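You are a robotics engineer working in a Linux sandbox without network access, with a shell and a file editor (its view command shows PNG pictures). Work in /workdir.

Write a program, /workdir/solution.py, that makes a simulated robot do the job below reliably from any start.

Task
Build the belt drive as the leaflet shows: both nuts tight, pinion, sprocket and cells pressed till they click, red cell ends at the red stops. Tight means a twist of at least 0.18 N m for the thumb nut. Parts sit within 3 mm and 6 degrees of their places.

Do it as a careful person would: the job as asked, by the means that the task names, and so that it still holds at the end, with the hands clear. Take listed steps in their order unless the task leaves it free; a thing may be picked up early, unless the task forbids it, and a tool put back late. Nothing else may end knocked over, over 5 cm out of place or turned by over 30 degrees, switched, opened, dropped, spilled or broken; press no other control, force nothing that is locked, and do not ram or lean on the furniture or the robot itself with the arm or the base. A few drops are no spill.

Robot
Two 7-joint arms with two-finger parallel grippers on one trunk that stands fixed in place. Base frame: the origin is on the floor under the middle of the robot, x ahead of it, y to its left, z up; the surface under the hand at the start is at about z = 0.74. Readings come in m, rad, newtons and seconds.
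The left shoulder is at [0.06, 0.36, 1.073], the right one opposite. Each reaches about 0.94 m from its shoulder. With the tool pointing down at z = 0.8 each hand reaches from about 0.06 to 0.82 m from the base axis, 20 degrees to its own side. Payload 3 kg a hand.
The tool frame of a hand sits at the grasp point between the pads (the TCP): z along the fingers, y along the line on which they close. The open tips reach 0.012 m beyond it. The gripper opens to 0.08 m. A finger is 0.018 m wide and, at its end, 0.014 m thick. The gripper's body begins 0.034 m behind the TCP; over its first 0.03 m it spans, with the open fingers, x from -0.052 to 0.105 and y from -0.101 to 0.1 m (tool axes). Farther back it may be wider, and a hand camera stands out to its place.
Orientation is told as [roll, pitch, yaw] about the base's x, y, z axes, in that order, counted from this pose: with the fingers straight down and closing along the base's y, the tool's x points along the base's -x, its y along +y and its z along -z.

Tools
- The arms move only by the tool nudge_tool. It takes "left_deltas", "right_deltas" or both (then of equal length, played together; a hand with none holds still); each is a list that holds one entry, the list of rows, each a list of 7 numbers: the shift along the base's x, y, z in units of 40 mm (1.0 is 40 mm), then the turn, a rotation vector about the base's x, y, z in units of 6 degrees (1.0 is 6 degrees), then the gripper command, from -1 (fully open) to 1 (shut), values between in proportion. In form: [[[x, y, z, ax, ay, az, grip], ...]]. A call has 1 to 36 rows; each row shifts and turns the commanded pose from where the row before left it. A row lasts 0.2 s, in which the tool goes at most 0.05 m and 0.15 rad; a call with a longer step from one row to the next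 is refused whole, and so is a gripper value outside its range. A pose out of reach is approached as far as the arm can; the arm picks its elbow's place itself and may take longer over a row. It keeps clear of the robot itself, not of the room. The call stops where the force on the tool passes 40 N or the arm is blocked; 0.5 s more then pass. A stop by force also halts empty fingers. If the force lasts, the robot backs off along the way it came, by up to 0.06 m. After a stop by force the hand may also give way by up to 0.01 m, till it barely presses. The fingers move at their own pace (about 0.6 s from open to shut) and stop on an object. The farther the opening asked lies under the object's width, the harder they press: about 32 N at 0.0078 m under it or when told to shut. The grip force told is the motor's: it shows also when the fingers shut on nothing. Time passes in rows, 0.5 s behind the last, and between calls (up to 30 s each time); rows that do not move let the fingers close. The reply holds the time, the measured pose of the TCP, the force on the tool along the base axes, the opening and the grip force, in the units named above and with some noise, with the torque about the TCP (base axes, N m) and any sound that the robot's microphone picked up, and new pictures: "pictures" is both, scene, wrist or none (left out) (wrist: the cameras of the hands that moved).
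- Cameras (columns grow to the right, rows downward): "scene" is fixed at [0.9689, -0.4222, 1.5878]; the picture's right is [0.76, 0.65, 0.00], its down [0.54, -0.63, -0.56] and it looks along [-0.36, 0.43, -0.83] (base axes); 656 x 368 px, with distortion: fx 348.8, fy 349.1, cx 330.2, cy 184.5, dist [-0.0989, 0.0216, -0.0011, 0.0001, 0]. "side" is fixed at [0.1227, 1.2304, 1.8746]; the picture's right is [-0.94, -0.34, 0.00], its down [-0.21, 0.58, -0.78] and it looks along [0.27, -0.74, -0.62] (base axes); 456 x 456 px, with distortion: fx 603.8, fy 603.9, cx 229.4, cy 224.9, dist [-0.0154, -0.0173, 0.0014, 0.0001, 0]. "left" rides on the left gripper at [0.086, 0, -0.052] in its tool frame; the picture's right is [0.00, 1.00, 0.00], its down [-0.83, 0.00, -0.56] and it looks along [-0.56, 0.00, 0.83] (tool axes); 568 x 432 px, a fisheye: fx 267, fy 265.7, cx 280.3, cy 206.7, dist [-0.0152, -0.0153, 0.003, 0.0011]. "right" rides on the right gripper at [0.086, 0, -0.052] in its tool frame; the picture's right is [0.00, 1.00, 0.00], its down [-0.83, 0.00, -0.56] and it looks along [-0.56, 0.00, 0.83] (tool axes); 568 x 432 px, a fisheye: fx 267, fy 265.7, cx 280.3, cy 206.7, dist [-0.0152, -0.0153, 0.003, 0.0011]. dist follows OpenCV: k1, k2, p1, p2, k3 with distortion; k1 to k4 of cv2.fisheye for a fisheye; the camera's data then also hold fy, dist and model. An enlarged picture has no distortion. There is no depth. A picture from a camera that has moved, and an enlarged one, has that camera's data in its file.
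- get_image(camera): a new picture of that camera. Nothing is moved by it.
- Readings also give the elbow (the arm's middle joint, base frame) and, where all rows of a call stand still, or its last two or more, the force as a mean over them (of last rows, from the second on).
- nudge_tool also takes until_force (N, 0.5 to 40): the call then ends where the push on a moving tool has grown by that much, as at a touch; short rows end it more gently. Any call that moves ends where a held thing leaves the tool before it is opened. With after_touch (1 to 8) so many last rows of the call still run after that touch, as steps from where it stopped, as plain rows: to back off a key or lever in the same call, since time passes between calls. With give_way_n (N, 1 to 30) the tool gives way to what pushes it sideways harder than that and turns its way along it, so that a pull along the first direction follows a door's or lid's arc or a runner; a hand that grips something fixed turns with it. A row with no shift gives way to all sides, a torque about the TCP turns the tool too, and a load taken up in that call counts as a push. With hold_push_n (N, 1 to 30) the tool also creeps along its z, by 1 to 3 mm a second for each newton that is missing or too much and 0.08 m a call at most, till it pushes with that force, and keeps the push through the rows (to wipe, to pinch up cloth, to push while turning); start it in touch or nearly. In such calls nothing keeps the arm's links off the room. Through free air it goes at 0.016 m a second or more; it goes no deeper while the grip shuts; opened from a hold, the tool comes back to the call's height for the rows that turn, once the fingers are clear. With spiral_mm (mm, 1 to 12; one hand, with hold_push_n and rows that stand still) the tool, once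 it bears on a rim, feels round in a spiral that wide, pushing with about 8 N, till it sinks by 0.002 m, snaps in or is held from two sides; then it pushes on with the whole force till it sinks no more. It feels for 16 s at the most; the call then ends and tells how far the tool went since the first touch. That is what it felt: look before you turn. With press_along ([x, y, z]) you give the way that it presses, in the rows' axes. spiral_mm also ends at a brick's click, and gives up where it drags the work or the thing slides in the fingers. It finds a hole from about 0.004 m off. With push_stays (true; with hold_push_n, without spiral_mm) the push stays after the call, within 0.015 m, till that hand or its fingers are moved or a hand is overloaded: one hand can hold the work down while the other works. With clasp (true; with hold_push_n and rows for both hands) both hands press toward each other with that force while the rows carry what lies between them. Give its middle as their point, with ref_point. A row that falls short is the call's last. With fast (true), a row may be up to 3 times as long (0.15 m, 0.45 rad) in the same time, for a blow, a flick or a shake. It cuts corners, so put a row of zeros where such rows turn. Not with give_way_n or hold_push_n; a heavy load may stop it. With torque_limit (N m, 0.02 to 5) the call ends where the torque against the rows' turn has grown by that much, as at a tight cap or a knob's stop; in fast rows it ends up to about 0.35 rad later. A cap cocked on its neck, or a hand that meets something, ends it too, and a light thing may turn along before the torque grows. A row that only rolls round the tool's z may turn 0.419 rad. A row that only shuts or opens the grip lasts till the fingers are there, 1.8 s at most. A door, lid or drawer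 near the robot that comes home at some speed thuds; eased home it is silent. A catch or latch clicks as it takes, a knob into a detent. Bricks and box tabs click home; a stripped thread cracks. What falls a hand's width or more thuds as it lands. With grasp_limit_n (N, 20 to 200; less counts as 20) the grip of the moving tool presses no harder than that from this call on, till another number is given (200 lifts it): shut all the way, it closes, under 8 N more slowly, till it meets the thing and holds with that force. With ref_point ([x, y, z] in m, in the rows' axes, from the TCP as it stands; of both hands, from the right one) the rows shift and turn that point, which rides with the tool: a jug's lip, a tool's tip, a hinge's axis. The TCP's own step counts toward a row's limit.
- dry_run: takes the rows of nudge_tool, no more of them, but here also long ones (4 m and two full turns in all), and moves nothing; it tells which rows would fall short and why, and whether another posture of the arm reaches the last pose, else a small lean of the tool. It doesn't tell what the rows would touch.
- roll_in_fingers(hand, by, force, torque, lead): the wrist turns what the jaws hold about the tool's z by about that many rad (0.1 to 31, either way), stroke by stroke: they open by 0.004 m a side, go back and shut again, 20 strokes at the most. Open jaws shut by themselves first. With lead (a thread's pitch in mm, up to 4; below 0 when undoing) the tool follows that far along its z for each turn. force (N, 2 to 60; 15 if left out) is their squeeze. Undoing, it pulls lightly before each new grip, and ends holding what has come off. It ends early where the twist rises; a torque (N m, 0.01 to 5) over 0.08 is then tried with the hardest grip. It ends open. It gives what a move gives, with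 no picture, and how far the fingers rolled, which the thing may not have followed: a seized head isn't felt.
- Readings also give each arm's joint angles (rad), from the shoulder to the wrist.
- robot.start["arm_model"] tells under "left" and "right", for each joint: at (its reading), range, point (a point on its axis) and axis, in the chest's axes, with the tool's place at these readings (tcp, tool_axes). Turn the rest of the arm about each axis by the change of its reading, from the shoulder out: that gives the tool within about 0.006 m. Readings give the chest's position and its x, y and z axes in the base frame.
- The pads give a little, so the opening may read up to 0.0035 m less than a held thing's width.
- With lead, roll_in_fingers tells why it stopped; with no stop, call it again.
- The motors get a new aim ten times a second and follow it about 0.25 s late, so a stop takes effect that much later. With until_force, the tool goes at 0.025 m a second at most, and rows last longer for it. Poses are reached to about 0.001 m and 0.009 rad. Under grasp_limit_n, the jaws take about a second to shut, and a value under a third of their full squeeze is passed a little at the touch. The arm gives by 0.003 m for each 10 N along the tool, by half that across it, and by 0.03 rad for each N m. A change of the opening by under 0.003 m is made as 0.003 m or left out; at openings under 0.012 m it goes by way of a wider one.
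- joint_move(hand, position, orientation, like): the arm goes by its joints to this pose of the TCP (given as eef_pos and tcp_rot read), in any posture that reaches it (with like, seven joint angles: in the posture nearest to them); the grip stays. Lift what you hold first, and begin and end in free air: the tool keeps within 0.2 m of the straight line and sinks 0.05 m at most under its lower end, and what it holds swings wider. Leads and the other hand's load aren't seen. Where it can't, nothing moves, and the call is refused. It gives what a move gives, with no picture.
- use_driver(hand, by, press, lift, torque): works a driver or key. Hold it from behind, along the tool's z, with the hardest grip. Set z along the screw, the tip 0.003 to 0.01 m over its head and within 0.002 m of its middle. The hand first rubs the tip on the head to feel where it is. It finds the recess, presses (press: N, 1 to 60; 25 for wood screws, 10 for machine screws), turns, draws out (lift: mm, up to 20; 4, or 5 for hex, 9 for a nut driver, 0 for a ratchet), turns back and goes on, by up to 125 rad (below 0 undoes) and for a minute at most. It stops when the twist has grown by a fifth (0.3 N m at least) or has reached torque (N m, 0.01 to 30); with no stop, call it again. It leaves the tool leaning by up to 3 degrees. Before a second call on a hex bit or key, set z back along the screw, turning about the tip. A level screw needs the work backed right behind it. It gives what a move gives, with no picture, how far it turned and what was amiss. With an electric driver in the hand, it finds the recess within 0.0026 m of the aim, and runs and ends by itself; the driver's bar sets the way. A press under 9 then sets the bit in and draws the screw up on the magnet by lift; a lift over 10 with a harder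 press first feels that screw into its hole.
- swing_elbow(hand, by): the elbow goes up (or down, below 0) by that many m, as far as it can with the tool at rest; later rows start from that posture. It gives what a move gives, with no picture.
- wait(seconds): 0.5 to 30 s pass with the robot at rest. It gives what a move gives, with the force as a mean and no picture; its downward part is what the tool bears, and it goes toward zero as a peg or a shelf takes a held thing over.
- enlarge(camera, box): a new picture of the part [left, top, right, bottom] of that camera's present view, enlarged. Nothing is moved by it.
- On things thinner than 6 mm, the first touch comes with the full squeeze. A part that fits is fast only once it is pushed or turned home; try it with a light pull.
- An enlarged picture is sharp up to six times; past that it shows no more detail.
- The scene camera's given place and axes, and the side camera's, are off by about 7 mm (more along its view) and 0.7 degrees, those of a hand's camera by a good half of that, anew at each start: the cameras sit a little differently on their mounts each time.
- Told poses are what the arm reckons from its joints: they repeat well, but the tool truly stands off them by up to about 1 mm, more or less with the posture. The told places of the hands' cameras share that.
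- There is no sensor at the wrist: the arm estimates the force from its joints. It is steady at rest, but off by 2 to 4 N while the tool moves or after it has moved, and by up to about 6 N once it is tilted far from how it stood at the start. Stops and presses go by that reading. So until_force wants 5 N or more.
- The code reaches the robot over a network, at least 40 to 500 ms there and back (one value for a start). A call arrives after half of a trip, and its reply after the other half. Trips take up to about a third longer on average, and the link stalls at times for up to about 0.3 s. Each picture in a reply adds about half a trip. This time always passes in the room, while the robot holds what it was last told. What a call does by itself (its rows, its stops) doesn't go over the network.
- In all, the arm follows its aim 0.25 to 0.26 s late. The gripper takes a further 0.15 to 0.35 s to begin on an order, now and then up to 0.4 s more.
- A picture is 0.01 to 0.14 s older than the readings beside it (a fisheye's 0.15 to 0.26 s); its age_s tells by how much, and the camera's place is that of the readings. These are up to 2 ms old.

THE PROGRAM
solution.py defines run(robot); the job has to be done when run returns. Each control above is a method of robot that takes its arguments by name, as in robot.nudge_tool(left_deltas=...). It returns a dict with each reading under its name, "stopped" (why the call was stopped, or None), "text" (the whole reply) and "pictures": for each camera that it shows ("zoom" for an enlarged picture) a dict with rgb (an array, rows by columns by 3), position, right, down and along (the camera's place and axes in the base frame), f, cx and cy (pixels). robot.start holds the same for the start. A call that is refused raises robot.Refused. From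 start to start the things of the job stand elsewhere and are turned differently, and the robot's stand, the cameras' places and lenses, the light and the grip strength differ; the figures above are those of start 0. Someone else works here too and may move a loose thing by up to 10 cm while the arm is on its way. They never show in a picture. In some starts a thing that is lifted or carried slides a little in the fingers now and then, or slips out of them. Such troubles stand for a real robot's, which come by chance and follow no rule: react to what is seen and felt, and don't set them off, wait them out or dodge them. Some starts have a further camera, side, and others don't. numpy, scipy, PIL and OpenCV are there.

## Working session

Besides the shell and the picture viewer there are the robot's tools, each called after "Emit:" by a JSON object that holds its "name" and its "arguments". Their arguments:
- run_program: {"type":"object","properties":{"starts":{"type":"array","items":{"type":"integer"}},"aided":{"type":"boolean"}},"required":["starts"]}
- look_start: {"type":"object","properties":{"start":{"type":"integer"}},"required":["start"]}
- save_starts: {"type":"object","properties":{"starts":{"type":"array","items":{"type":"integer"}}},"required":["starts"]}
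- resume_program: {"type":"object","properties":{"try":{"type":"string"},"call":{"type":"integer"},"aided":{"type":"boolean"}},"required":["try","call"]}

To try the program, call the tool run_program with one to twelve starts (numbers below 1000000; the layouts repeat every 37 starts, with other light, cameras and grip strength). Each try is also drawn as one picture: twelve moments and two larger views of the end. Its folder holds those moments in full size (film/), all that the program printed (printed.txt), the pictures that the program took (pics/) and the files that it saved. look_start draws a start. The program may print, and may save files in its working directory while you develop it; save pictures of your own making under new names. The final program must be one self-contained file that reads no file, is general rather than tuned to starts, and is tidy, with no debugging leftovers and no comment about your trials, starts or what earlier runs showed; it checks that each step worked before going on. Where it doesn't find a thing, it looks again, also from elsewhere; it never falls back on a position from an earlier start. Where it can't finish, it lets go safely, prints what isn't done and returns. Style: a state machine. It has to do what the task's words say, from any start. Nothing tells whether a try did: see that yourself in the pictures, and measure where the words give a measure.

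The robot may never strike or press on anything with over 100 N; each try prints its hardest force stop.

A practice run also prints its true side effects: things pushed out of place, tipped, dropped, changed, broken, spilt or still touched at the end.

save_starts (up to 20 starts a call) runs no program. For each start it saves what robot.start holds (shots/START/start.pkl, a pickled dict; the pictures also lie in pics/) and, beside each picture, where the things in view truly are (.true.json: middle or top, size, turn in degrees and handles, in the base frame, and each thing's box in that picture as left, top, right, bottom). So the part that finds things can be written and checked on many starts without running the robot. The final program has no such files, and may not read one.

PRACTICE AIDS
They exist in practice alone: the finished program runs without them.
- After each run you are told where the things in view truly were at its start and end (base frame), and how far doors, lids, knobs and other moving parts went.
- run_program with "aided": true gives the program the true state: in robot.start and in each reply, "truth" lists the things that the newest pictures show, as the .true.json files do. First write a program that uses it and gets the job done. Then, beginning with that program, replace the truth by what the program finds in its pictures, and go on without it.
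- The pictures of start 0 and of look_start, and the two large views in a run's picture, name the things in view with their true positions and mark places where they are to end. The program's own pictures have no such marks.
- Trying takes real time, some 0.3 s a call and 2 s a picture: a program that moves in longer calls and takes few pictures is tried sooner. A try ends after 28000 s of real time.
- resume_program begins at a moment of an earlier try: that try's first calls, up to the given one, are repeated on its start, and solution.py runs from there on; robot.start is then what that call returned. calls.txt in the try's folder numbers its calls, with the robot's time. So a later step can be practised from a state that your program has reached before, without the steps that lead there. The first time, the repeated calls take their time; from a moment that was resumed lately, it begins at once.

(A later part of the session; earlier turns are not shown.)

```bash
cd /workdir; cat src/30_camera.py src/40_fit.py src/45_search.py
```

```text
# ---------------------------------------------------------------------------- pictures

# Colours, as the logarithms of red/green, blue/green and green less those of the work
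# board: their mean, their spread, and how common they are.  Glare has entries of its own.
PALETTE = [
    ("board", (-0.02, 0.01, -0.25), (0.045, 0.05, 0.45), 3.0),
    ("table", (0.24, -0.18, 0.3), (0.05, 0.07, 0.7), 3.0),
    ("table", (0.29, -0.35, 0.3), (0.05, 0.07, 0.6), 0.4),
    ("white", (0.11, 0.05, 0.65), (0.035, 0.05, 0.4), 0.5),
    ("white", (0.06, 0.09, 1.1), (0.04, 0.06, 0.2), 0.2),
    ("black", (0.10, 0.06, -1.2), (0.04, 0.05, 0.6), 0.5),
    ("yellow", (0.36, -1.45, 0.2), (0.10, 0.35, 0.7), 1.0),
    ("yellow", (0.18, -0.75, 1.0), (0.10, 0.22, 0.25), 0.3),
    ("blue", (-0.5, 0.72, -0.3), (0.25, 0.15, 0.7), 1.0),
    ("red", (1.3, -0.22, -0.6), (0.35, 0.15, 0.7), 1.0),
    ("green", (-0.13, -0.17, -1.0), (0.08, 0.06, 0.45), 0.5),
]
COLOURS = ["board", "table", "white", "black", "yellow", "blue", "red", "green"]
CHANNELS = {name: index for index, name in enumerate(COLOURS)}
CHANNELS.update(brass=CHANNELS["yellow"], wood=CHANNELS["table"], steel=CHANNELS["white"])
EDGE_DIRECTIONS = 8


def colour_odds(rgb, board_colour):
    """For each colour the chance that a pixel shows it; white in deep shade may look black."""
    logs = np.log(rgb + 6) - np.log(board_colour + 6).astype(np.float32)
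    tones = (logs[..., 0] - logs[..., 1], logs[..., 2] - logs[..., 1], logs[..., 1])
    odds = np.zeros((len(COLOURS), *rgb.shape[:2]), np.float32)
    for name, mean, spread, share in PALETTE:
        distance = sum(((tone - m) / s) ** 2 for tone, m, s in zip(tones, mean, spread))
        odds[CHANNELS[name]] += share / math.prod(spread) * (1 + distance / 6) ** -4.5
    odds /= odds.sum(0) + 0.03
    odds[CHANNELS["white"]] += 0.8 * odds[CHANNELS["black"]]
    return list(odds)


def edge_strengths(rgb):
    """For each direction, how surely an edge runs across it near a pixel."""
    dx, dy = (cv2.Sobel(rgb, cv2.CV_32F, *order, scale=1 / 8) for order in ((1, 0), (0, 1)))
    xx, xy, yy = (dx * dx).sum(2), (dx * dy).sum(2), (dy * dy).sum(2)
    strength = np.clip(np.sqrt((xx + yy) * 120 / (rgb.mean(2) + 30)) / 8 - 0.3, 0, 1)
    direction = np.arctan2(2 * xy, xx - yy) / 2
    return [cv2.blur(cv2.dilate(strength * np.cos(direction - angle) ** 8, np.ones((3, 3))), (3, 3))
            for angle in np.linspace(0, math.pi, EDGE_DIRECTIONS, endpoint=False, dtype=np.float32)]


class View:
    """One picture of a hand camera, with all that is needed to project into it."""

    def __init__(self, picture, camera, tool, opening, load=None):
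        self.rgb = np.asarray(picture["rgb"])
        self.camera, self.tool, self.hand = camera, tool, hand_shape(round(opening))
        self.loads = [Thing(load.shape, tool @ load.pose)] if load else []
        self.focal = np.array([picture["f"], picture.get("fy", picture["f"])])
        self.centre = np.array([picture["cx"], picture["cy"]])
        self.fisheye = picture["dist"] if picture.get("model") == "fisheye" else None
        self.size = np.array(self.rgb.shape[1::-1])
        self.shrink = 3 if self.fisheye is None else 1

    @property
    def pose(self):
        return self.tool @ self.camera.mount

    @property
    def eye(self):
        return self.pose[:3, 3]

    def from_the_hand(self):
        """The same picture in the tool's frame, for looking at the load."""
        view = copy.copy(self)
        view.tool, view.loads = pose(), []
        return view

    def lens(self, points):
        """Pixels of points that are given in the camera's frame."""
        if self.fisheye is None:
            return self.centre + self.focal * points[..., :2] / np.maximum(points[..., 2:], 1e-3)
        radius = np.hypot(points[..., 0], points[..., 1]) + 1e-9
        angle = np.minimum(np.arctan2(radius, points[..., 2]), 1.5)
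        bent = angle * np.polyval([*self.fisheye[::-1], 1], angle * angle)
        return self.centre + self.focal * points[..., :2] * (bent / radius)[..., None]

    def project(self, points):
        return self.lens(apply(inverse(self.pose), points))

    def pixels_per_mm(self, point):
        local = apply(inverse(self.pose), point)
        return self.focal[0] / (local[2] if self.fisheye is None else np.linalg.norm(local))

    def contains(self, pixels, border=4):
        inside = ((pixels > border) & (pixels < self.size - 1 - border)).all(-1)
        if self.fisheye is None:
            return inside
        return inside & (np.linalg.norm(pixels - self.size / 2, axis=-1) < 0.485 * self.size[0] - border)

    def sees(self, points, others=()):
        """Which points are in the picture and hidden neither by the hand nor by other things."""
        seen, eye = self.contains(self.project(points)), self.eye
        screens = [(Thing(self.hand, self.tool), -1.0), *((load, -2.0) for load in self.loads)]
        for screen, slack in screens + [(thing, 0.3) for thing in others]:
            shape, place = screen.shape, screen.pose
            local_eye, local = apply(inverse(place), eye), apply(inverse(place), points)
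            rays, towards = unit(local - local_eye), shape.middle - local_eye
            close = seen & (towards @ towards - (rays @ towards) ** 2 < (shape.reach + 2) ** 2)
            if close.any():
                seen[close] = ~shape.hides(local_eye, local[close], slack)
        return seen

    def features(self):
        """Colour odds and edge strengths, from 0 to 255, at a coarser scale if the picture is enlarged."""
        small = cv2.resize(self.rgb, None, fx=1 / self.shrink, fy=1 / self.shrink, interpolation=cv2.INTER_AREA)
        smooth = cv2.GaussianBlur(small.astype(np.float32), (0, 0), 0.7)
        return (255 * np.array(colour_odds(smooth, self.camera.board_colour) + edge_strengths(smooth))).astype(np.uint8)

    def feature_index(self, pixels):
        """Where pixels lie in one flattened channel of the features."""
        columns, rows = np.rint((pixels + 0.5) / self.shrink - 0.5).astype(np.int32).T
        return rows * self.features.shape[2] + columns


@functools.lru_cache(maxsize=8)
def blurred(view, sigma):
    return cv2.GaussianBlur(view.rgb.astype(np.float32), (0, 0), sigma)


def sample(image, pixels):
    """Interpolates an image at a two-dimensional array of pixels."""
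    return cv2.remap(image, pixels.astype(np.float32), None, cv2.INTER_LINEAR, borderMode=cv2.BORDER_REPLICATE)


@dataclass
class Camera:
    """What is learnt about one hand camera: how it really sits, and its colour cast."""
    mount: np.ndarray
    board_colour: np.ndarray = field(default_factory=lambda: np.array([78.0, 86.0, 74.0]))


# ------------------------------------------------------------------- fitting by edges

def nearest_edges(view, pixels, normals, window, ramp):
    """Looks along each normal for the nearest strong edge; gives its offset and its contrast.

    A row of teeth is averaged along its length and so becomes one edge, `ramp` pixels soft.
    """
    fine = max(0.5, window / 7)
    step = np.maximum(fine, ramp / 2.5)[:, None]
    steps = np.arange(-13, 14)
    tangents = normals[:, ::-1] * (-1, 1)
    line = pixels[:, None] + (step * steps)[..., None] * normals[:, None]
    image = blurred(view, 2.0 ** round(math.log2(0.8 * fine)))
    breadth = np.maximum(2.5 * fine, 1.3 * ramp)[:, None]
    profile = np.mean([sample(image, line + (k * breadth * tangents)[:, None]) for k in np.linspace(-1, 1, 7)], axis=0)
    rise = profile[:, 4:] + profile[:, 3:-1] - profile[:, 1:-3] - profile[:, :-4]
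    contrast = np.linalg.norm(rise, axis=2) / 2 * np.sqrt(120 / (profile[:, 2:-2].mean(2) + 30))
    before, here, after = contrast[:, :-2], contrast[:, 1:-1], contrast[:, 2:]
    offsets = step * steps[3:-3]
    nearness = np.exp(-0.5 * (offsets / np.maximum(0.6 * window, ramp)[:, None]) ** 2)
    merit = np.minimum(here, 45) * nearness * ((here >= before) & (here > after))
    best = (np.arange(len(pixels)), merit.argmax(1))
    bend = np.minimum(before[best] - 2 * here[best] + after[best], -1e-6)
    offset = offsets[best] + step[:, 0] * np.clip((before[best] - after[best]) / (2 * bend), -0.5, 0.5)
    return offset, here[best] * (merit[best] > 0)


@dataclass
class Fit:
    pose: np.ndarray
    support: float
    correction: np.ndarray


def fit_edges(shape, start, views, doubt, windows, others=(), axes=np.eye(3), mount_doubt=(0,) * 6,
              size_doubt=0.0, spacing=1.5):
    """Moves a shape until its edges lie on those of the pictures.

    `doubt` tells how far the shape may be shifted along and turned about `axes`, and
    `mount_doubt` the same for the camera on its mount.  `windows` are the distances, in
    millimetres, within which edges are sought in each round.  The support of the result is
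    the share of the visible outline that lies on an edge.
    """
    spread = np.array([*doubt, *mount_doubt, size_doubt], float)
    free = np.flatnonzero(spread)
    pivot = apply(start, shape.middle)

    def placed(state):
        rotation = turn(axes @ state[3:6])
        return pose(pivot + axes @ state[:3] + rotation @ (start[:3, 3] - pivot), rotation @ start[:3, :3])

    def mount(state):
        return pose(state[6:9], turn(state[9:12]))

    def projected(view, state, points):
        grown = shape.middle + (points - shape.middle) * (1 + state[12])
        return view.lens(apply(inverse(view.pose @ mount(state)) @ placed(state), grown))

    state, support = np.zeros(13), 0.0
    for window in windows:
        rows = []
        for view in views:
            place = placed(state)
            scale = view.pixels_per_mm(apply(place, shape.middle))
            points, tangents, teeth = shape.outline(apply(inverse(place), view.eye), max(spacing, 3 / scale))
            seen = view.sees(apply(place, points), others)
            if seen.sum() < 6:
                continue
            points, tangents, teeth = points[seen], tangents[seen], teeth[seen]
            pixels = projected(view, state, points)
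            normals = unit(projected(view, state, points + 0.05 * tangents) - pixels)[:, ::-1] * (-1, 1)
            reach = max(window * scale, 1.5)
            offset, contrast = nearest_edges(view, pixels, normals, reach, 1.2 * teeth * scale)
            slopes = [((projected(view, state + 1e-4 * np.eye(13)[k], points) - pixels) * normals).sum(1) / 1e-4
                      for k in free]
            noise = np.sqrt(0.3 ** 2 + (0.1 * scale) ** 2 + (0.3 * teeth * scale) ** 2)
            rows.append(np.column_stack([offset, contrast, noise, np.hypot(noise, 0.25 * reach), *slopes]))
        if not rows:
            return Fit(start, 0.0, pose())
        table = np.vstack(rows)
        offset, contrast, noise, tolerance = table[:, :4].T
        slopes, trust, change = table[:, 4:], np.clip((contrast - 5) / 15, 0, 1), np.zeros(len(free))
        for _ in range(5):
            weight = 0.3 * trust / (1 + ((offset - slopes @ change) / tolerance) ** 2) / noise ** 2
            normal = slopes.T @ (slopes * weight[:, None]) + np.diag(spread[free] ** -2.0)
            change = np.linalg.solve(normal, slopes.T @ (weight * offset) - state[free] / spread[free] ** 2)
        state[free] += change
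        support = float(np.mean(trust * (abs(offset - slopes @ change) < 2.5 * noise)))
    return Fit(placed(state), support, mount(state))


# ------------------------------------------------------------------ searching by looks

def grid(xs, ys, zs):
    return np.stack(np.meshgrid(xs, ys, zs, indexing="ij"), -1).astype(float)


def sunflower(count):
    """Points spread evenly over the unit disc."""
    radii, angles = np.sqrt((np.arange(count) + 0.5) / count), 2.39996 * np.arange(count)
    return np.c_[radii * np.cos(angles), radii * np.sin(angles)]


def template(shape, place, view, others):
    """What a shape at this place should show: channels, pixels, and weights that sum up its looks.

    Its colours count for it inside its outline and against it just outside, and its edges
    count for it.  The last result is the share of the shape that is in sight.
    """
    eye, rim = apply(inverse(place), view.eye), max(4.0, 0.06 * shape.reach)
    facing = swing(Z, unit(shape.middle - eye))[:, :2].T
    probes = shape.middle + (shape.reach + rim) * sunflower(350 if shape.reach < 60 else 1500) @ facing
    core, body, halo = (shape.entries(eye, probes, slack) for slack in (0.5, -0.3 * rim, -rim))
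    inside = np.isfinite(core.min(0))
    outside = np.isfinite(halo.min(0)) & ~np.isfinite(body.min(0))
    colours = np.array([CHANNELS[solid.colour] for solid in shape.solids])
    edge, tangents, _ = shape.outline(eye, min(0.2 * shape.reach, 12))
    points = apply(place, np.vstack([eye + (probes - eye)[inside] * core.min(0)[inside, None], probes[outside], edge]))
    pixels, seen = view.project(points), view.sees(points, others)
    dx, dy = (view.project(apply(place, edge + 0.1 * tangents)) - pixels[len(pixels) - len(edge):]).T
    directions = np.rint(np.arctan2(dx, -dy) / math.pi * EDGE_DIRECTIONS).astype(int) % EDGE_DIRECTIONS
    channels = np.concatenate([colours[core.argmin(0)[inside]], colours[halo.argmin(0)[outside]],
                               len(COLOURS) + directions])
    group = np.repeat([0, 1, 2], [inside.sum(), outside.sum(), len(edge)])[seen]
    weights = (np.array([0.6, -0.6, 0.4]) / np.maximum(np.bincount(group, minlength=3), 5))[group]
    return channels[seen], pixels[seen], weights / 255, np.mean(seen)


def looks(shape, place, shifts, views, others):
    """How much the pictures look like the shape, from 0 to 1, at each of some small shifts of its place."""
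    total, sight = np.zeros(len(shifts)), 0.0
    middle = apply(place, shape.middle)
    for view in views:
        channels, pixels, weights, share = template(shape, place, view, others)
        if share > 0.2:
            moves = view.feature_index(view.project(middle + shifts) - view.project(middle))
            index = channels * view.features[0].size + view.feature_index(pixels)
            total += share * (view.features.take(index + moves[:, None], mode="clip") @ weights)
            sight += share
    return total / max(sight, 0.6)


def best_places(shape, places, shifts, views, others, penalty=lambda place: 0):
    """Some rough places, each at its best shift, the best first."""
    scores = np.array([looks(shape, place, shifts, views, others) - penalty(place) for place in places])
    return [shifted(places[index], shifts[scores[index].argmax()]) for index in np.argsort(-scores.max(1))]


def attitudes(kind):
    """The ways in which a part may stand, lean or lie."""
    if kind is BRIDGE:
        return [turn(Z * bearing) for bearing in np.arange(0, math.tau, 4 * DEG)]
    tilts = [tilt * DEG for tilt in (0, 15, 30, 55, 75, 90, 105, 125, 155, 180) if tilt <= 90 or not kind.reversible]
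    return [turn(Z * bearing) @ turn(Y * tilt) for tilt in tilts for bearing in np.linspace(
        0, math.tau, max(1, round(math.tau * math.sin(tilt) * kind.shape.reach / 8)), endpoint=False)]


def resting(kind, attitude, spot):
    """The place of a part with its coloured portion over the spot and its lowest point level with it."""
    offsets = (kind.shape.points - kind.badge.middle) @ attitude.T
    return pose(spot - offsets[:, 2].min() * Z - attitude @ kind.badge.middle, attitude)


@dataclass
class Sighting:
    pose: np.ndarray
    score: float


def judge(kind, fit, views, others):
    """How well a fitted part agrees with the pictures, from 0 to 1."""
    return Sighting(fit.pose, 0.6 * looks(kind.shape, fit.pose, np.zeros((1, 3)), views, others)[0] + 0.4 * fit.support)


def settle(kind, start, views, others, doubt=4.0, may_lean=True):
    """Fits a part from a rough place."""
    angle = min(0.3, 1.5 * doubt / kind.shape.reach)
    turns = (angle, angle, angle * (kind is BRIDGE)) if may_lean else (0, 0, angle)
    windows = [doubt * share for share in (1, 0.7, 0.5) if doubt * share > 1] + [1, 0.6, 0.6]
    fit = fit_edges(kind.shape, start, views, (doubt, doubt, doubt, *turns), windows, others,
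                    start[:3, :3] if may_lean else np.eye(3))
    return judge(kind, fit, views, others)


def levelled(kind, sighting, views, others):
    """The part set upright or lying flat, if the pictures agree with that as well."""
    axis = sighting.pose[:3, 2]
    level = np.sign(axis[2]) * Z if abs(axis[2]) > 0.7 else unit(axis * (1, 1, 0))
    if angle_between(axis, level) > min(16 * DEG, 3 / kind.shape.reach):
        return sighting
    start = turned_about(apply(sighting.pose, kind.shape.middle), swing(axis, level)) @ sighting.pose
    trial = settle(kind, start, views, others, 1.5, may_lean=False)
    return trial if trial.score > sighting.score - 0.06 else sighting


def find_in_hand(kind, expected, views, sure_of_lean):
    """Where a part sits between the pads: about where it was taken, unless it has slid or turned."""
    views = [view.from_the_hand() for view in views]
    lean = 0.004 if sure_of_lean else 0.04
    fit = fit_edges(kind.shape, expected, views, (0.3, 0.5, 0.3, 0.004, lean, 0.004), (1.5, 1, 0.6, 0.6),
                    size_doubt=0.02 * (kind is not BRIDGE))
    kept = judge(kind, fit, views, ())
    angles = np.arange(-50, 51, 10) * DEG * min(1, 25 / kind.shape.reach)
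    places = [turned_about(PAD_CENTRE * Z, turn(Y * angle)) @ expected for angle in angles]
    shifts = grid(ticks(-9, 9, 1.5), [0], ticks(-6, 15, 1.5)).reshape(-1, 3)
    angle = min(0.15, 3 / kind.shape.reach)
    slid = max((judge(kind, fit_edges(kind.shape, start, views, (2, 0.5, 2, 0.01, angle, 0.01), (2, 1.5, 1, 0.6, 0.6)), views, ())
                for start in best_places(kind.shape, places, shifts, views, ())[:3]), key=lambda found: found.score)
    turned = angle_between(slid.pose[:3, 2], expected[:3, 2])
    return slid if slid.score > kept.score + 0.06 + 0.2 * turned else kept


class Overview:
    """The colours that several pictures agree on, at some heights over a grid of floor points.

    A picture counts only where it shows no known thing, down to the lowest of the heights.
    """
    SPACING = 4

    def __init__(self, views, floor, heights=(0,), known=()):
        self.floor, flat = floor[:, :, 0], floor.reshape(-1, 3)
        self.agreed = np.zeros((len(COLOURS), *self.floor.shape[:2]))
        for height in heights:
            total, count = np.zeros((len(COLOURS), len(flat)), np.float32), np.zeros(len(flat))
            for view in views:
                rays = flat + height * Z - view.eye
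                beyond = view.eye + rays * (1 - (height - heights[0]) / rays[:, 2:])
                seen = view.sees(beyond, known)
                colours = view.features[:len(COLOURS)].reshape(len(COLOURS), -1)
                total[:, seen] += np.log(colours[:, view.feature_index(view.project(beyond[seen]))] / 255 + 0.1)
                count += seen
            agreed = (np.exp(total / np.maximum(count, 1)) - 0.1) * (count >= (2 if height else 1))
            self.agreed = np.maximum(self.agreed, agreed.reshape(self.agreed.shape))

    def patches(self, colour, free=True):
        """The points of each patch of a colour where the ground is free, the largest first."""
        labels, count = ndimage.label(ndimage.gaussian_filter(self.agreed[CHANNELS[colour]] * free, 0.8) > 0.3)
        return sorted((self.floor[labels == label] for label in range(1, count + 1)), key=len, reverse=True)
```

```bash
cd /workdir; cat src/50_arm.py src/53_relief.py src/55_bench.py
```

```text
# ---------------------------------------------------------------------------- the robot

POINTING_DOWN = np.diag([-1.0, 1.0, -1.0])
FULL_OPENING = 80


class Trouble(Exception):
    """Something did not go as planned."""


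def attitude_of(tilt, yaw):
    """The tool's rotation when it is yawed about the vertical and then tilted."""
    return turn(tilt) @ turn(Z * yaw) @ POINTING_DOWN


def wrapped(angle):
    return (angle + math.pi) % math.tau - math.pi


class Link:
    """The line to the robot; it keeps the latest readings and counts the clicks that are heard."""

    def __init__(self, robot):
        self.robot, self.readings, self.clicks = robot, dict(robot.start), 0

    def call(self, control, **arguments):
        try:
            reply = getattr(self.robot, control)(**arguments)
        except self.robot.Refused as refusal:
            raise Trouble(f"{control} was refused: {refusal}") from refusal
        self.readings.update(reply)
        self.clicks += any(line.startswith("heard:") and "snap" in line for line in reply["text"].splitlines())
        return reply


class Arm:
    """One arm with its gripper and hand camera."""
    UPPER_ARM, FOREARM, WRIST_OFFSET, WRIST_HEIGHT = 326.6, 392.8, 88, 207
    LONGEST_STRETCH = 713
    HOME_JOINTS = [0.0, 0.3, 0.0, 1.8, 0.0, 1.1, 0.0]

    def __init__(self, link, name):
        self.link, self.name, self.side = link, name, 1 if name == "left" else -1
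        model = link.readings["arm_model"][name]
        self.shoulder = 1000 * np.add(link.readings["chest position"], model["point"][1])
        self.roll_middle, self.roll_reach = np.mean(model["range"][6]), np.ptp(model["range"][6]) / 2
        self.asked_opening, self.load = FULL_OPENING, None
        self.picture = link.call("get_image", camera=name)["pictures"][name]
        axes = np.transpose([self.picture[axis] for axis in ("right", "down", "along")])
        told = pose(1000 * np.asarray(self.picture["position"]), Rotation.from_matrix(axes).as_matrix())
        self.camera = Camera(inverse(self.pose) @ told)

    def reading(self, what):
        return np.asarray(self.link.readings[f"{self.name}_{what}"], float)

    @property
    def pose(self):
        rotation = Rotation.from_euler("xyz", self.reading("tcp_rot")).as_matrix() @ POINTING_DOWN
        return pose(1000 * self.reading("eef_pos"), rotation)

    @property
    def opening(self):
        return 1000 * float(self.reading("width"))

    @property
    def twist(self):
        """How far the upper arm is wound about itself."""
        return abs(self.reading("joint angles")[[0, 2]]).max()

    def view(self, picture=None):
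        return View(picture or self.picture, self.camera, self.pose, self.opening, self.load)

    def view_from(self, tool):
        """The camera's field of view as it would be at another pose."""
        return View(self.picture, self.camera, tool, self.asked_opening, self.load)

    def look(self):
        return self.view(self.link.call("get_image", camera=self.name)["pictures"][self.name])

    def look_closely(self, points, border=10):
        """An enlarged picture of some points and a border round them."""
        wide = self.view()
        pixels, border = wide.project(points), border * wide.pixels_per_mm(np.mean(points, axis=0))
        half = min(max(np.ptp(pixels, axis=0).max() / 2 + border, 48), 200)
        middle = np.clip((pixels.min(0) + pixels.max(0)) / 2, half, wide.size - half)
        box = [*(middle - half), *(middle + half)]
        return self.view(self.link.call("enlarge", camera=self.name, box=[float(x) for x in box])["pictures"]["zoom"])

    def posture(self, tools):
        """For tool poses, with the elbow up: the arm's stretch, the wrist's bend and its roll from mid-range."""
        x, y, z = (tools[..., :3, axis] for axis in range(3))
        top = tools[..., :3, 3] - self.WRIST_HEIGHT * z - self.shoulder
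        outward = unit(top * (1, 1, 0))
        for _ in range(3):
            wrist = top - self.WRIST_OFFSET * outward
            stretch, line = np.linalg.norm(wrist, axis=-1, keepdims=True), unit(wrist)
            cosine = (self.FOREARM ** 2 + stretch ** 2 - self.UPPER_ARM ** 2) / (2 * self.FOREARM * stretch)
            droop = np.arccos(np.clip(cosine, -1, 1)) + 12 * DEG
            forearm = line * np.cos(droop) + unit(line * line[..., 2:] - Z) * np.sin(droop)
            along = (forearm * z).sum(-1, keepdims=True)
            outward = unit(forearm - along * z)
        roll = self.side * np.arctan2(-(outward * y).sum(-1), -(outward * x).sum(-1))
        return stretch[..., 0], np.arccos(along[..., 0]), wrapped(roll - self.roll_middle)

    def strain(self, tools):
        """How awkward tool poses are for the arm; infinite where it cannot take them."""
        stretch, bend, roll = self.posture(tools)
        tilt = np.arccos(np.clip(-tools[..., 2, 2], -1, 1))
        excesses = ((stretch - 670) / 40, (stretch - 700) / 8, (abs(roll) - 90 * DEG) / (70 * DEG), (25 * DEG - bend) / (15 * DEG))
        possible = (stretch < self.LONGEST_STRETCH) & (abs(roll) < self.roll_reach - 10 * DEG) & (tilt < 63 * DEG)
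        return np.where(possible, (tilt / (30 * DEG)) ** 2 + sum(np.maximum(e, 0) ** 2 for e in excesses), np.inf)

    def within_reach(self, tool):
        """The pose, drawn toward the shoulder as far as need be."""
        while self.posture(tool)[0] > self.LONGEST_STRETCH - 5:
            tool = shifted(tool, 5 * unit((self.shoulder - tool[:3, 3]) * (1, 1, 0)))
        return tool

    def tilt_and_yaw(self, tool, roll):
        """A pose's tilt, and its yaw counted on in the way that the wrist's roll allows."""
        tilt = swing(-Z, tool[:3, 2])
        level = tilt.T @ tool[:3, :3] @ POINTING_DOWN
        dx, dy, _ = tool[:3, 3] - self.shoulder
        guess = math.atan2(dy, dx) + self.side * roll
        return rotation_vector(tilt), guess + wrapped(math.atan2(level[1, 0], level[0, 0]) - guess)

    def turn_to(self, tool):
        """How far the wrist has to roll to get to a pose."""
        return abs(self.roll_middle + self.posture(tool)[2] - self.reading("joint angles")[6])

    def route(self, goals, pace=40.0):
        """Poses, one for each row, along straight lines through the goals, easing off at each."""
        poses = [self.pose]
        tilt, yaw = self.tilt_and_yaw(poses[0], self.reading("joint angles")[6])
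        for goal in goals:
            start = poses[-1]
            new_tilt, new_yaw = self.tilt_and_yaw(goal, self.roll_middle + self.posture(goal)[2])
            if abs(wrapped(new_yaw - yaw)) < 0.2:
                new_yaw = yaw + wrapped(new_yaw - yaw)
            shift = goal[:3, 3] - start[:3, 3]
            size = max(np.linalg.norm(shift) / pace, (np.linalg.norm(new_tilt - tilt) + abs(new_yaw - yaw)) / 0.14)
            count = math.ceil(size + min(2.0, 6 * size) + 1e-6)
            speeds = np.minimum(np.minimum(np.arange(count) + 1, count - np.arange(count)), 3)
            for share in np.cumsum(speeds) / speeds.sum():
                attitude = attitude_of(tilt + share * (new_tilt - tilt), yaw + share * (new_yaw - yaw))
                poses.append(pose(start[:3, 3] + share * shift, attitude))
            tilt, yaw = new_tilt, new_yaw
        return poses

    def rows(self, poses):
        grip = 1 - 2 * self.asked_opening / FULL_OPENING
        return [[*map(float, (b[:3, 3] - a[:3, 3]) / 40), *map(float, rotation_vector(b[:3, :3] @ a[:3, :3].T) / (6 * DEG)),
                 float(grip)] for a, b in itertools.pairwise(poses)]

    def nudge(self, poses, **options):
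        """Moves the tool along the poses; gives the last reply."""
        rows = self.rows(poses)
        for first in range(0, len(rows), 36):
            reply = self.link.call("nudge_tool", **{f"{self.name}_deltas": [rows[first:first + 36]]}, **options)
            if reply["stopped"]:
                break
        return reply

    def miss(self, goal):
        """How far the tool is off a pose, a turn counting by what it does 60 mm away."""
        error = inverse(goal) @ self.pose
        return np.linalg.norm(error[:3, 3]) + 60 * np.linalg.norm(rotation_vector(error[:3, :3]))

    def move(self, *goals, tolerance=2.0, pace=40.0):
        """Moves through free air, and corrects the last pose till it is met."""
        for _ in range(4):
            reply = self.nudge(self.route(goals, pace))
            if reply["stopped"]:
                raise Trouble(f"the {self.name} arm was stopped: {reply['stopped']}")
            if self.miss(goals[-1]) < tolerance:
                return
            goals = goals[-1:]
        if self.miss(goals[-1]) > 3 * tolerance + 2:
            raise Trouble(f"the {self.name} arm did not reach its goal")

    def straighten(self, position):
        """Takes the arm into its plainest posture at a position near by, if it can."""
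        with contextlib.suppress(Trouble):
            self.link.call("joint_move", hand=self.name, position=[float(x) for x in position / 1000],
                           orientation=[0.0, 0.0, 0.0], like=self.HOME_JOINTS)

    def feel_towards(self, *goals, pace=5.0):
        """Moves slowly; tells whether something was touched on the way."""
        return bool(self.nudge(self.route(goals, pace), until_force=7)["stopped"])

    def push_down(self, force, *goals, **options):
        """Presses downward, at rest or on the way to some goals."""
        poses = [self.pose] * 5 + (self.route(goals, pace=3) if goals else [self.pose])
        return self.nudge(poses, hold_push_n=force, press_along=[0, 0, -1], **options)

    def set_fingers(self, opening):
        self.asked_opening = min(opening, FULL_OPENING)
        self.nudge([self.pose] * 2)


# ---------------------------------------------------------------------------- clearances

MARGINS = (1, 2, 4, 12)
# How wide a berth the fingers and the gripper's body give to things, and the body's berth below.
TIGHT, FAIR, ROOMY = (1, 2, 1), (1, 4, 3), (4, 12, 6)
BODY_POINTS = np.vstack([solid.surface(5) for solid in HAND_BODY])


@functools.lru_cache(maxsize=32)
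def finger_points(opening):
    points = np.vstack([solid.surface(2.5) for solid in fingers(opening)])
    return points[(points[:, 2] > -9) | (abs(points[:, 1]) > opening / 2 + 13)]


@functools.lru_cache(maxsize=48)
def stamp(shape, place):
    """The corner of a thing's footprint and its heights there, widened by each of the margins."""
    place = np.frombuffer(place).reshape(4, 4)
    points, teeth = apply(place, shape.points), max(solid.teeth for solid in shape.solids)
    low, high = points.min(0).astype(int) - MARGINS[-1] - 3, points.max(0).astype(int) + MARGINS[-1] + 3
    cells, sky = grid(np.arange(low[0], high[0]), np.arange(low[1], high[1]), [low[2]]), 1e5
    eye = (low + high) / 2 * (1, 1, 0) + (sky + low[2]) * Z
    shares = shape.entries(apply(inverse(place), eye), apply(inverse(place), cells.reshape(-1, 3)), -0.3 - teeth).min(0)
    heights = (low[2] + sky * (1 - np.minimum(shares, 1.005)) - 0.3 - teeth).reshape(cells.shape[:2]).astype(np.float32)
    return low[:2], np.array([cv2.dilate(heights, cv2.getStructuringElement(cv2.MORPH_ELLIPSE, (2 * margin + 1,) * 2))
                              for margin in MARGINS])


class Relief:
    """The height of everything on the table, for keeping the hand clear of it."""
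    CORNER, SIZE = np.array([150, -750]), np.array([1000, 1500])

    def __init__(self, things, table):
        self.heights = np.full((len(MARGINS), *self.SIZE), table, np.float32)
        for thing in things:
            corner, heights = stamp(thing.shape, thing.pose.tobytes())
            (i, j), (a, b) = np.maximum(corner - self.CORNER, 0), np.maximum(self.CORNER - corner, 0)
            area = self.heights[:, i:i + heights.shape[1] - a, j:j + heights.shape[2] - b]
            np.maximum(area, heights[:, a:a + area.shape[1], b:b + area.shape[2]], out=area)

    def gaps(self, frames, points, margin):
        """For each frame, how far points that are fixed in it could sink before they touch something."""
        frames = frames.astype(np.float32)
        placed = frames[:, :3, :3] @ points.T.astype(np.float32) + frames[:, :3, 3:]
        i, j = (np.clip(placed[:, k] - self.CORNER[k] + 0.5, 0, self.SIZE[k] - 1).astype(np.int32) for k in (0, 1))
        return (placed[:, 2] - self.heights[MARGINS.index(margin)][i, j]).min(1)

    def clearance(self, tools, opening, berth):
        """How far the hand could sink from each pose."""
        return np.minimum(self.gaps(tools, finger_points(round(opening)), berth[0]) - 0.6,
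                          self.gaps(tools, BODY_POINTS, berth[1]) - berth[2])


# ---------------------------------------------------------------------------- the bench

KIT = [BRIDGE, *GEARS.values(), SPROCKET, MOTOR, CELL, CELL, NUT, NUT, *BUSHES.values(), PINION]
PLATE_HEIGHT = 740 - TABLE_Z


def least_score(kind):
    """Steel mirrors what is round it, so less is asked of the motor's looks."""
    return 0.42 if kind is MOTOR else 0.5


def convincing(kind, sighting):
    return sighting.score > least_score(kind)


def nearest_views(views, point, others, count=3):
    """The pictures that show a point and its surroundings best."""
    around = point + 15 * np.array([Z, Z + X, Z - X, Z + Y, Z - Y])
    return sorted(views, key=lambda view: -view.sees(around, others).mean() ** 2 * view.pixels_per_mm(point))[:count]


def rough_plate(views):
    """Where the plate stands, judged by the work board under it."""
    steps = np.arange(-650, 650, Overview.SPACING)
    patches = Overview(views, grid(steps + 700, steps, [PLATE_HEIGHT + BOARD_Z])).patches("board")
    for patch in patches[:1]:
        middle, sides, angle = cv2.minAreaRect(patch[:, :2].astype(np.float32))
        yaw = wrapped(2 * (angle + 90 * (sides[0] > sides[1])) * DEG) / 2
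        if np.allclose(sorted(sides), (np.ptp(BOARD_X), np.ptp(BOARD_Y)), atol=45):
            return pose((*middle, PLATE_HEIGHT), turn(Z * yaw)) @ pose((-np.mean(BOARD_X), 0, 0))
    return None


def calibrate(camera, plate, views):
    """Learns from close pictures of the plate how a camera really sits; gives the plate's fit."""
    shifts = grid(ticks(-30, 30, 3), ticks(-30, 30, 3), [0]).reshape(-1, 3)
    plate = best_places(PLATE, [plate @ pose(rotation=turn(Z * yaw * DEG)) for yaw in (-3, 0, 3)], shifts, views, ())[0]
    for _ in range(4):
        fit = fit_edges(PLATE, plate, views, (10, 10, 0, 0, 0, 0.05), (8, 8, 6, 4, 3, 2, 1, 0.7, 0.7),
                        mount_doubt=(4, 4, 4, 0.01, 0.01, 0.01), spacing=3)
        camera.mount, plate = camera.mount @ fit.correction, fit.pose
        if np.linalg.norm(fit.correction[:3, 3]) < 0.2:
            break
    return fit


class Bench:
    """What is known of the work place."""

    def __init__(self, plate):
        self.plate, self.furniture, self.parts, self.surveyed = plate, [], [], False
        self.refuted = []

    @property
    def table(self):
        return self.plate[2, 3] + TABLE_Z

    def screens(self, but=None):
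        """The things that may hide a part."""
        parts = [part for part in self.parts if part is not but]
        return [Thing(PLATE, self.plate), Thing(BOARD, self.plate), *self.furniture, *parts]

    def relief(self, but=None):
        return Relief(self.screens(but) + [Thing(shape, self.plate) for shape in FITTINGS], self.table)

    def put_down(self, part, place):
        """Notes a part's place, set onto what lies close under it; gives the shift that this took."""
        part.pose = place
        lowest = part.points[part.points[:, 2] < part.points[:, 2].min() + 1]
        gaps = self.relief(but=part).gaps(np.array([pose(point) for point in lowest]), np.zeros((1, 3)), 1)
        shift = -min(gaps[abs(gaps) < 4.5], default=0.0) * Z
        part.pose = shifted(place, shift)
        if part not in self.parts:
            self.parts.append(part)
        return shift

    def floor(self, points):
        """The height of the table, the board or the plate under some points."""
        local = apply(inverse(self.plate), points)[..., :2]
        level = np.full(local.shape[:-1], float(TABLE_Z))
        for slab in (BOARD.solids[0], PLATE.solids[0]):
            low, high = slab.bounds
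            level[((local > low[:2] + 1) & (local < high[:2] - 1)).all(-1)] = high[2]
        return level + self.plate[2, 3]

    def learn_colour(self, camera, views):
        points = apply(self.plate, grid(ticks(*BOARD_X, 15), ticks(*BOARD_Y, 15), [BOARD_Z]).reshape(-1, 3))
        colours = [sample(view.rgb, view.project(points)[None])[0][view.sees(points, self.screens())] for view in views]
        camera.board_colour = np.median(np.vstack(colours), axis=0)

    def find_furniture(self, views):
        """Finds the leaflet behind the board and the basket beside it, if they are there."""
        shifts = grid(ticks(-20, 20, 5), ticks(-30, 30, 6), [0]).reshape(-1, 3)
        leaning = [turn(Z * yaw * DEG) @ turn(Y * LEAFLET_LEAN) for yaw in range(-15, 16, 6)]
        leaflets = [pose((x, y, LEAFLET_Z), lean) for x in (190, 230, 270) for y in range(-300, 301, 60)
                    for lean in leaning]
        baskets = [pose((x, side * y, TABLE_Z)) for x in range(-120, 201, 40) for y in (490, 550) for side in (-1, 1)]
        for shape, whole, places in ((LEAFLET, LEAFLET, leaflets), (BASKET_RIM, BASKET, baskets)):
            place = best_places(shape, [self.plate @ place for place in places], shifts, views, ())[0]
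            for _ in range(4):
                starts = [shifted(turned_about(apply(place, shape.middle), turn(Z * yaw * DEG)) @ place, nudge * Y)
                          for yaw, nudge in itertools.product((0, -2, 2), (0, -7, 7))]
                fits = [fit_edges(shape, start, views, (8, 8, 0, 0, 0, 0.05), (6, 4, 2, 1), spacing=10) for start in starts]
                place = max(fits, key=lambda fit: fit.support).pose
            if looks(shape, place, np.zeros((1, 3)), views, ())[0] > 0.2:
                self.furniture.append(Thing(whole, place))

    def implausibility(self, kind, place, shifts=np.zeros((1, 3))):
        """What speaks against a place: that the part sinks into the floor, or stands on its head."""
        points = apply(place, kind.shape.points)
        lowest = points[np.argsort(points[:, 2])[::len(points) // 24][:8]] + shifts[:, None]
        sunk = (self.floor(lowest) - lowest[..., 2]).max(1)
        on_its_head = place[2, 2] < -0.6 and kind is not CELL and not kind.reversible
        return 0.03 * np.maximum(sunk - 2.5, 0) + 0.08 * on_its_head

    def search(self, kind, spot, views, but=None, radius=9):
        """Looks for a part that rests, in any attitude, round a spot."""
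        others, steps = self.screens(but), ticks(-radius, radius, 3)
        shifts = grid(steps, steps, (-9, -4.5, 0, 8)).reshape(-1, 3)
        places = [resting(kind, attitude, np.array([*spot[:2], self.floor(spot)])) for attitude in attitudes(kind)]
        starts = best_places(kind.shape, places, shifts, views, others, lambda p: self.implausibility(kind, p, shifts))
        sightings = [settle(kind, start, views, others) for start in starts[:3]]
        for sighting in sightings:
            sighting.score -= self.implausibility(kind, sighting.pose)[0]
        return max(sightings, key=lambda sighting: sighting.score)

    def find_again(self, part, views):
        """Looks closely for a part at and round its last known place."""
        others = self.screens(but=part)
        kept = settle(part.kind, part.pose, views, others)
        if kept.score < 0.8:
            found = self.search(part.kind, apply(part.pose, part.kind.badge.middle), views, but=part)
            kept = found if found.score > kept.score + 0.02 else kept
        return levelled(part.kind, settle(part.kind, kept.pose, views, others, 1.5), views, others)

    def measure_seat(self, step, views):
        """Where a step's seat is for the arm that took these pictures, in its present posture."""
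        fit = fit_edges(PLATE, self.plate, views, (1.5, 1.5, 1.5, 0, 0, 0.006), (3, 2, 1, 0.7, 0.7), self.parts)
        plate = fit.pose if fit.support > 0.25 else self.plate
        seat = plate @ step.seat
        for carrier in [part for part in self.parts if part.kind is step.carrier]:
            start = plate @ inverse(self.plate) @ carrier.pose
            fit = fit_edges(carrier.shape, start, views, (0.5, 0.5, 0, 0, 0, 0), (1.5, 1, 0.6), self.screens(but=carrier))
            seat = shifted(seat, fit.pose[:3, 3] - start[:3, 3])
        return seat

    def find_on_seat(self, step, seat, views):
        """Looks for a part on its seat, or caught above it."""
        kind, others = step.kind, self.screens()
        seated = settle(kind, seat, views, others, 1.5, may_lean=False)
        above = best_places(kind.shape, [shifted(seat, z * Z) for z in ticks(0, step.guide + 2, 3)], np.zeros((1, 3)),
                            views, others)
        caught = max((settle(kind, start, views, others, 3.0) for start in above[:2]), key=lambda found: found.score)
        return caught if caught.score > seated.score + 0.06 else seated

    def free_floor(self, points):
        """Which points of the floor lie neither under the furniture nor at a known part."""
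        free = np.ones(points.shape[:-1], bool)
        for thing in self.furniture + self.parts:
            hull = cv2.convexHull(thing.points[:, :2].astype(np.float32))[:, 0]
            normals = unit(np.roll(hull, -1, 0) - hull)[:, ::-1] * (1, -1)
            free &= (points[..., :2] @ normals.T - (hull * normals).sum(1)).max(-1) > (0 if thing in self.furniture else 4)
        return free

    def missing(self):
        kinds = list(KIT)
        for part in self.parts:
            kinds.remove(part.kind)
        return kinds

    def find_parts(self, views, on_plate=False):
        """Looks in the pictures for all parts whose place is not known, the large and plain ones first."""
        steps = np.arange(-480, 480, Overview.SPACING)
        floor = apply(self.plate, grid(steps[abs(steps) < 340], steps, [0]))
        floor[..., 2] = self.floor(floor)
        overview = Overview(views, floor, (5, 13, 24, 31), self.screens())
        allowed = on_plate | (overview.floor[..., 2] < self.plate[2, 3] - 1)
        for kind in self.missing():
            best = Sighting(None, 0.0)
            for patch in overview.patches(kind.colour, allowed & self.free_floor(overview.floor))[:12]:
                if best.score < 0.78 and kind.may_cover(len(patch) * Overview.SPACING ** 2):
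                    spot = patch.mean(0)
                    radius = np.clip(np.ptp(patch, axis=0).max() / 2 - kind.badge.reach + 6, 9, 18)
                    sighting = self.search(kind, spot, nearest_views(views, spot, self.screens()), radius=radius)
                    middle = apply(sighting.pose, kind.shape.middle)
                    sighting.score -= 0.15 * (not self.free_floor(apply(sighting.pose, kind.badge.middle[None])).all())
                    if any(part.kind is kind and np.linalg.norm(middle - part.middle) < 15 for part in self.refuted):
                        sighting.score = min(sighting.score, least_score(kind) + 0.01)
                    if all(np.linalg.norm(middle - part.middle) > 9 for part in self.parts):
                        best = max(best, sighting, key=lambda found: found.score)
            if convincing(kind, best):
                self.put_down(Part(kind.shape, best.pose, kind), best.pose)
```

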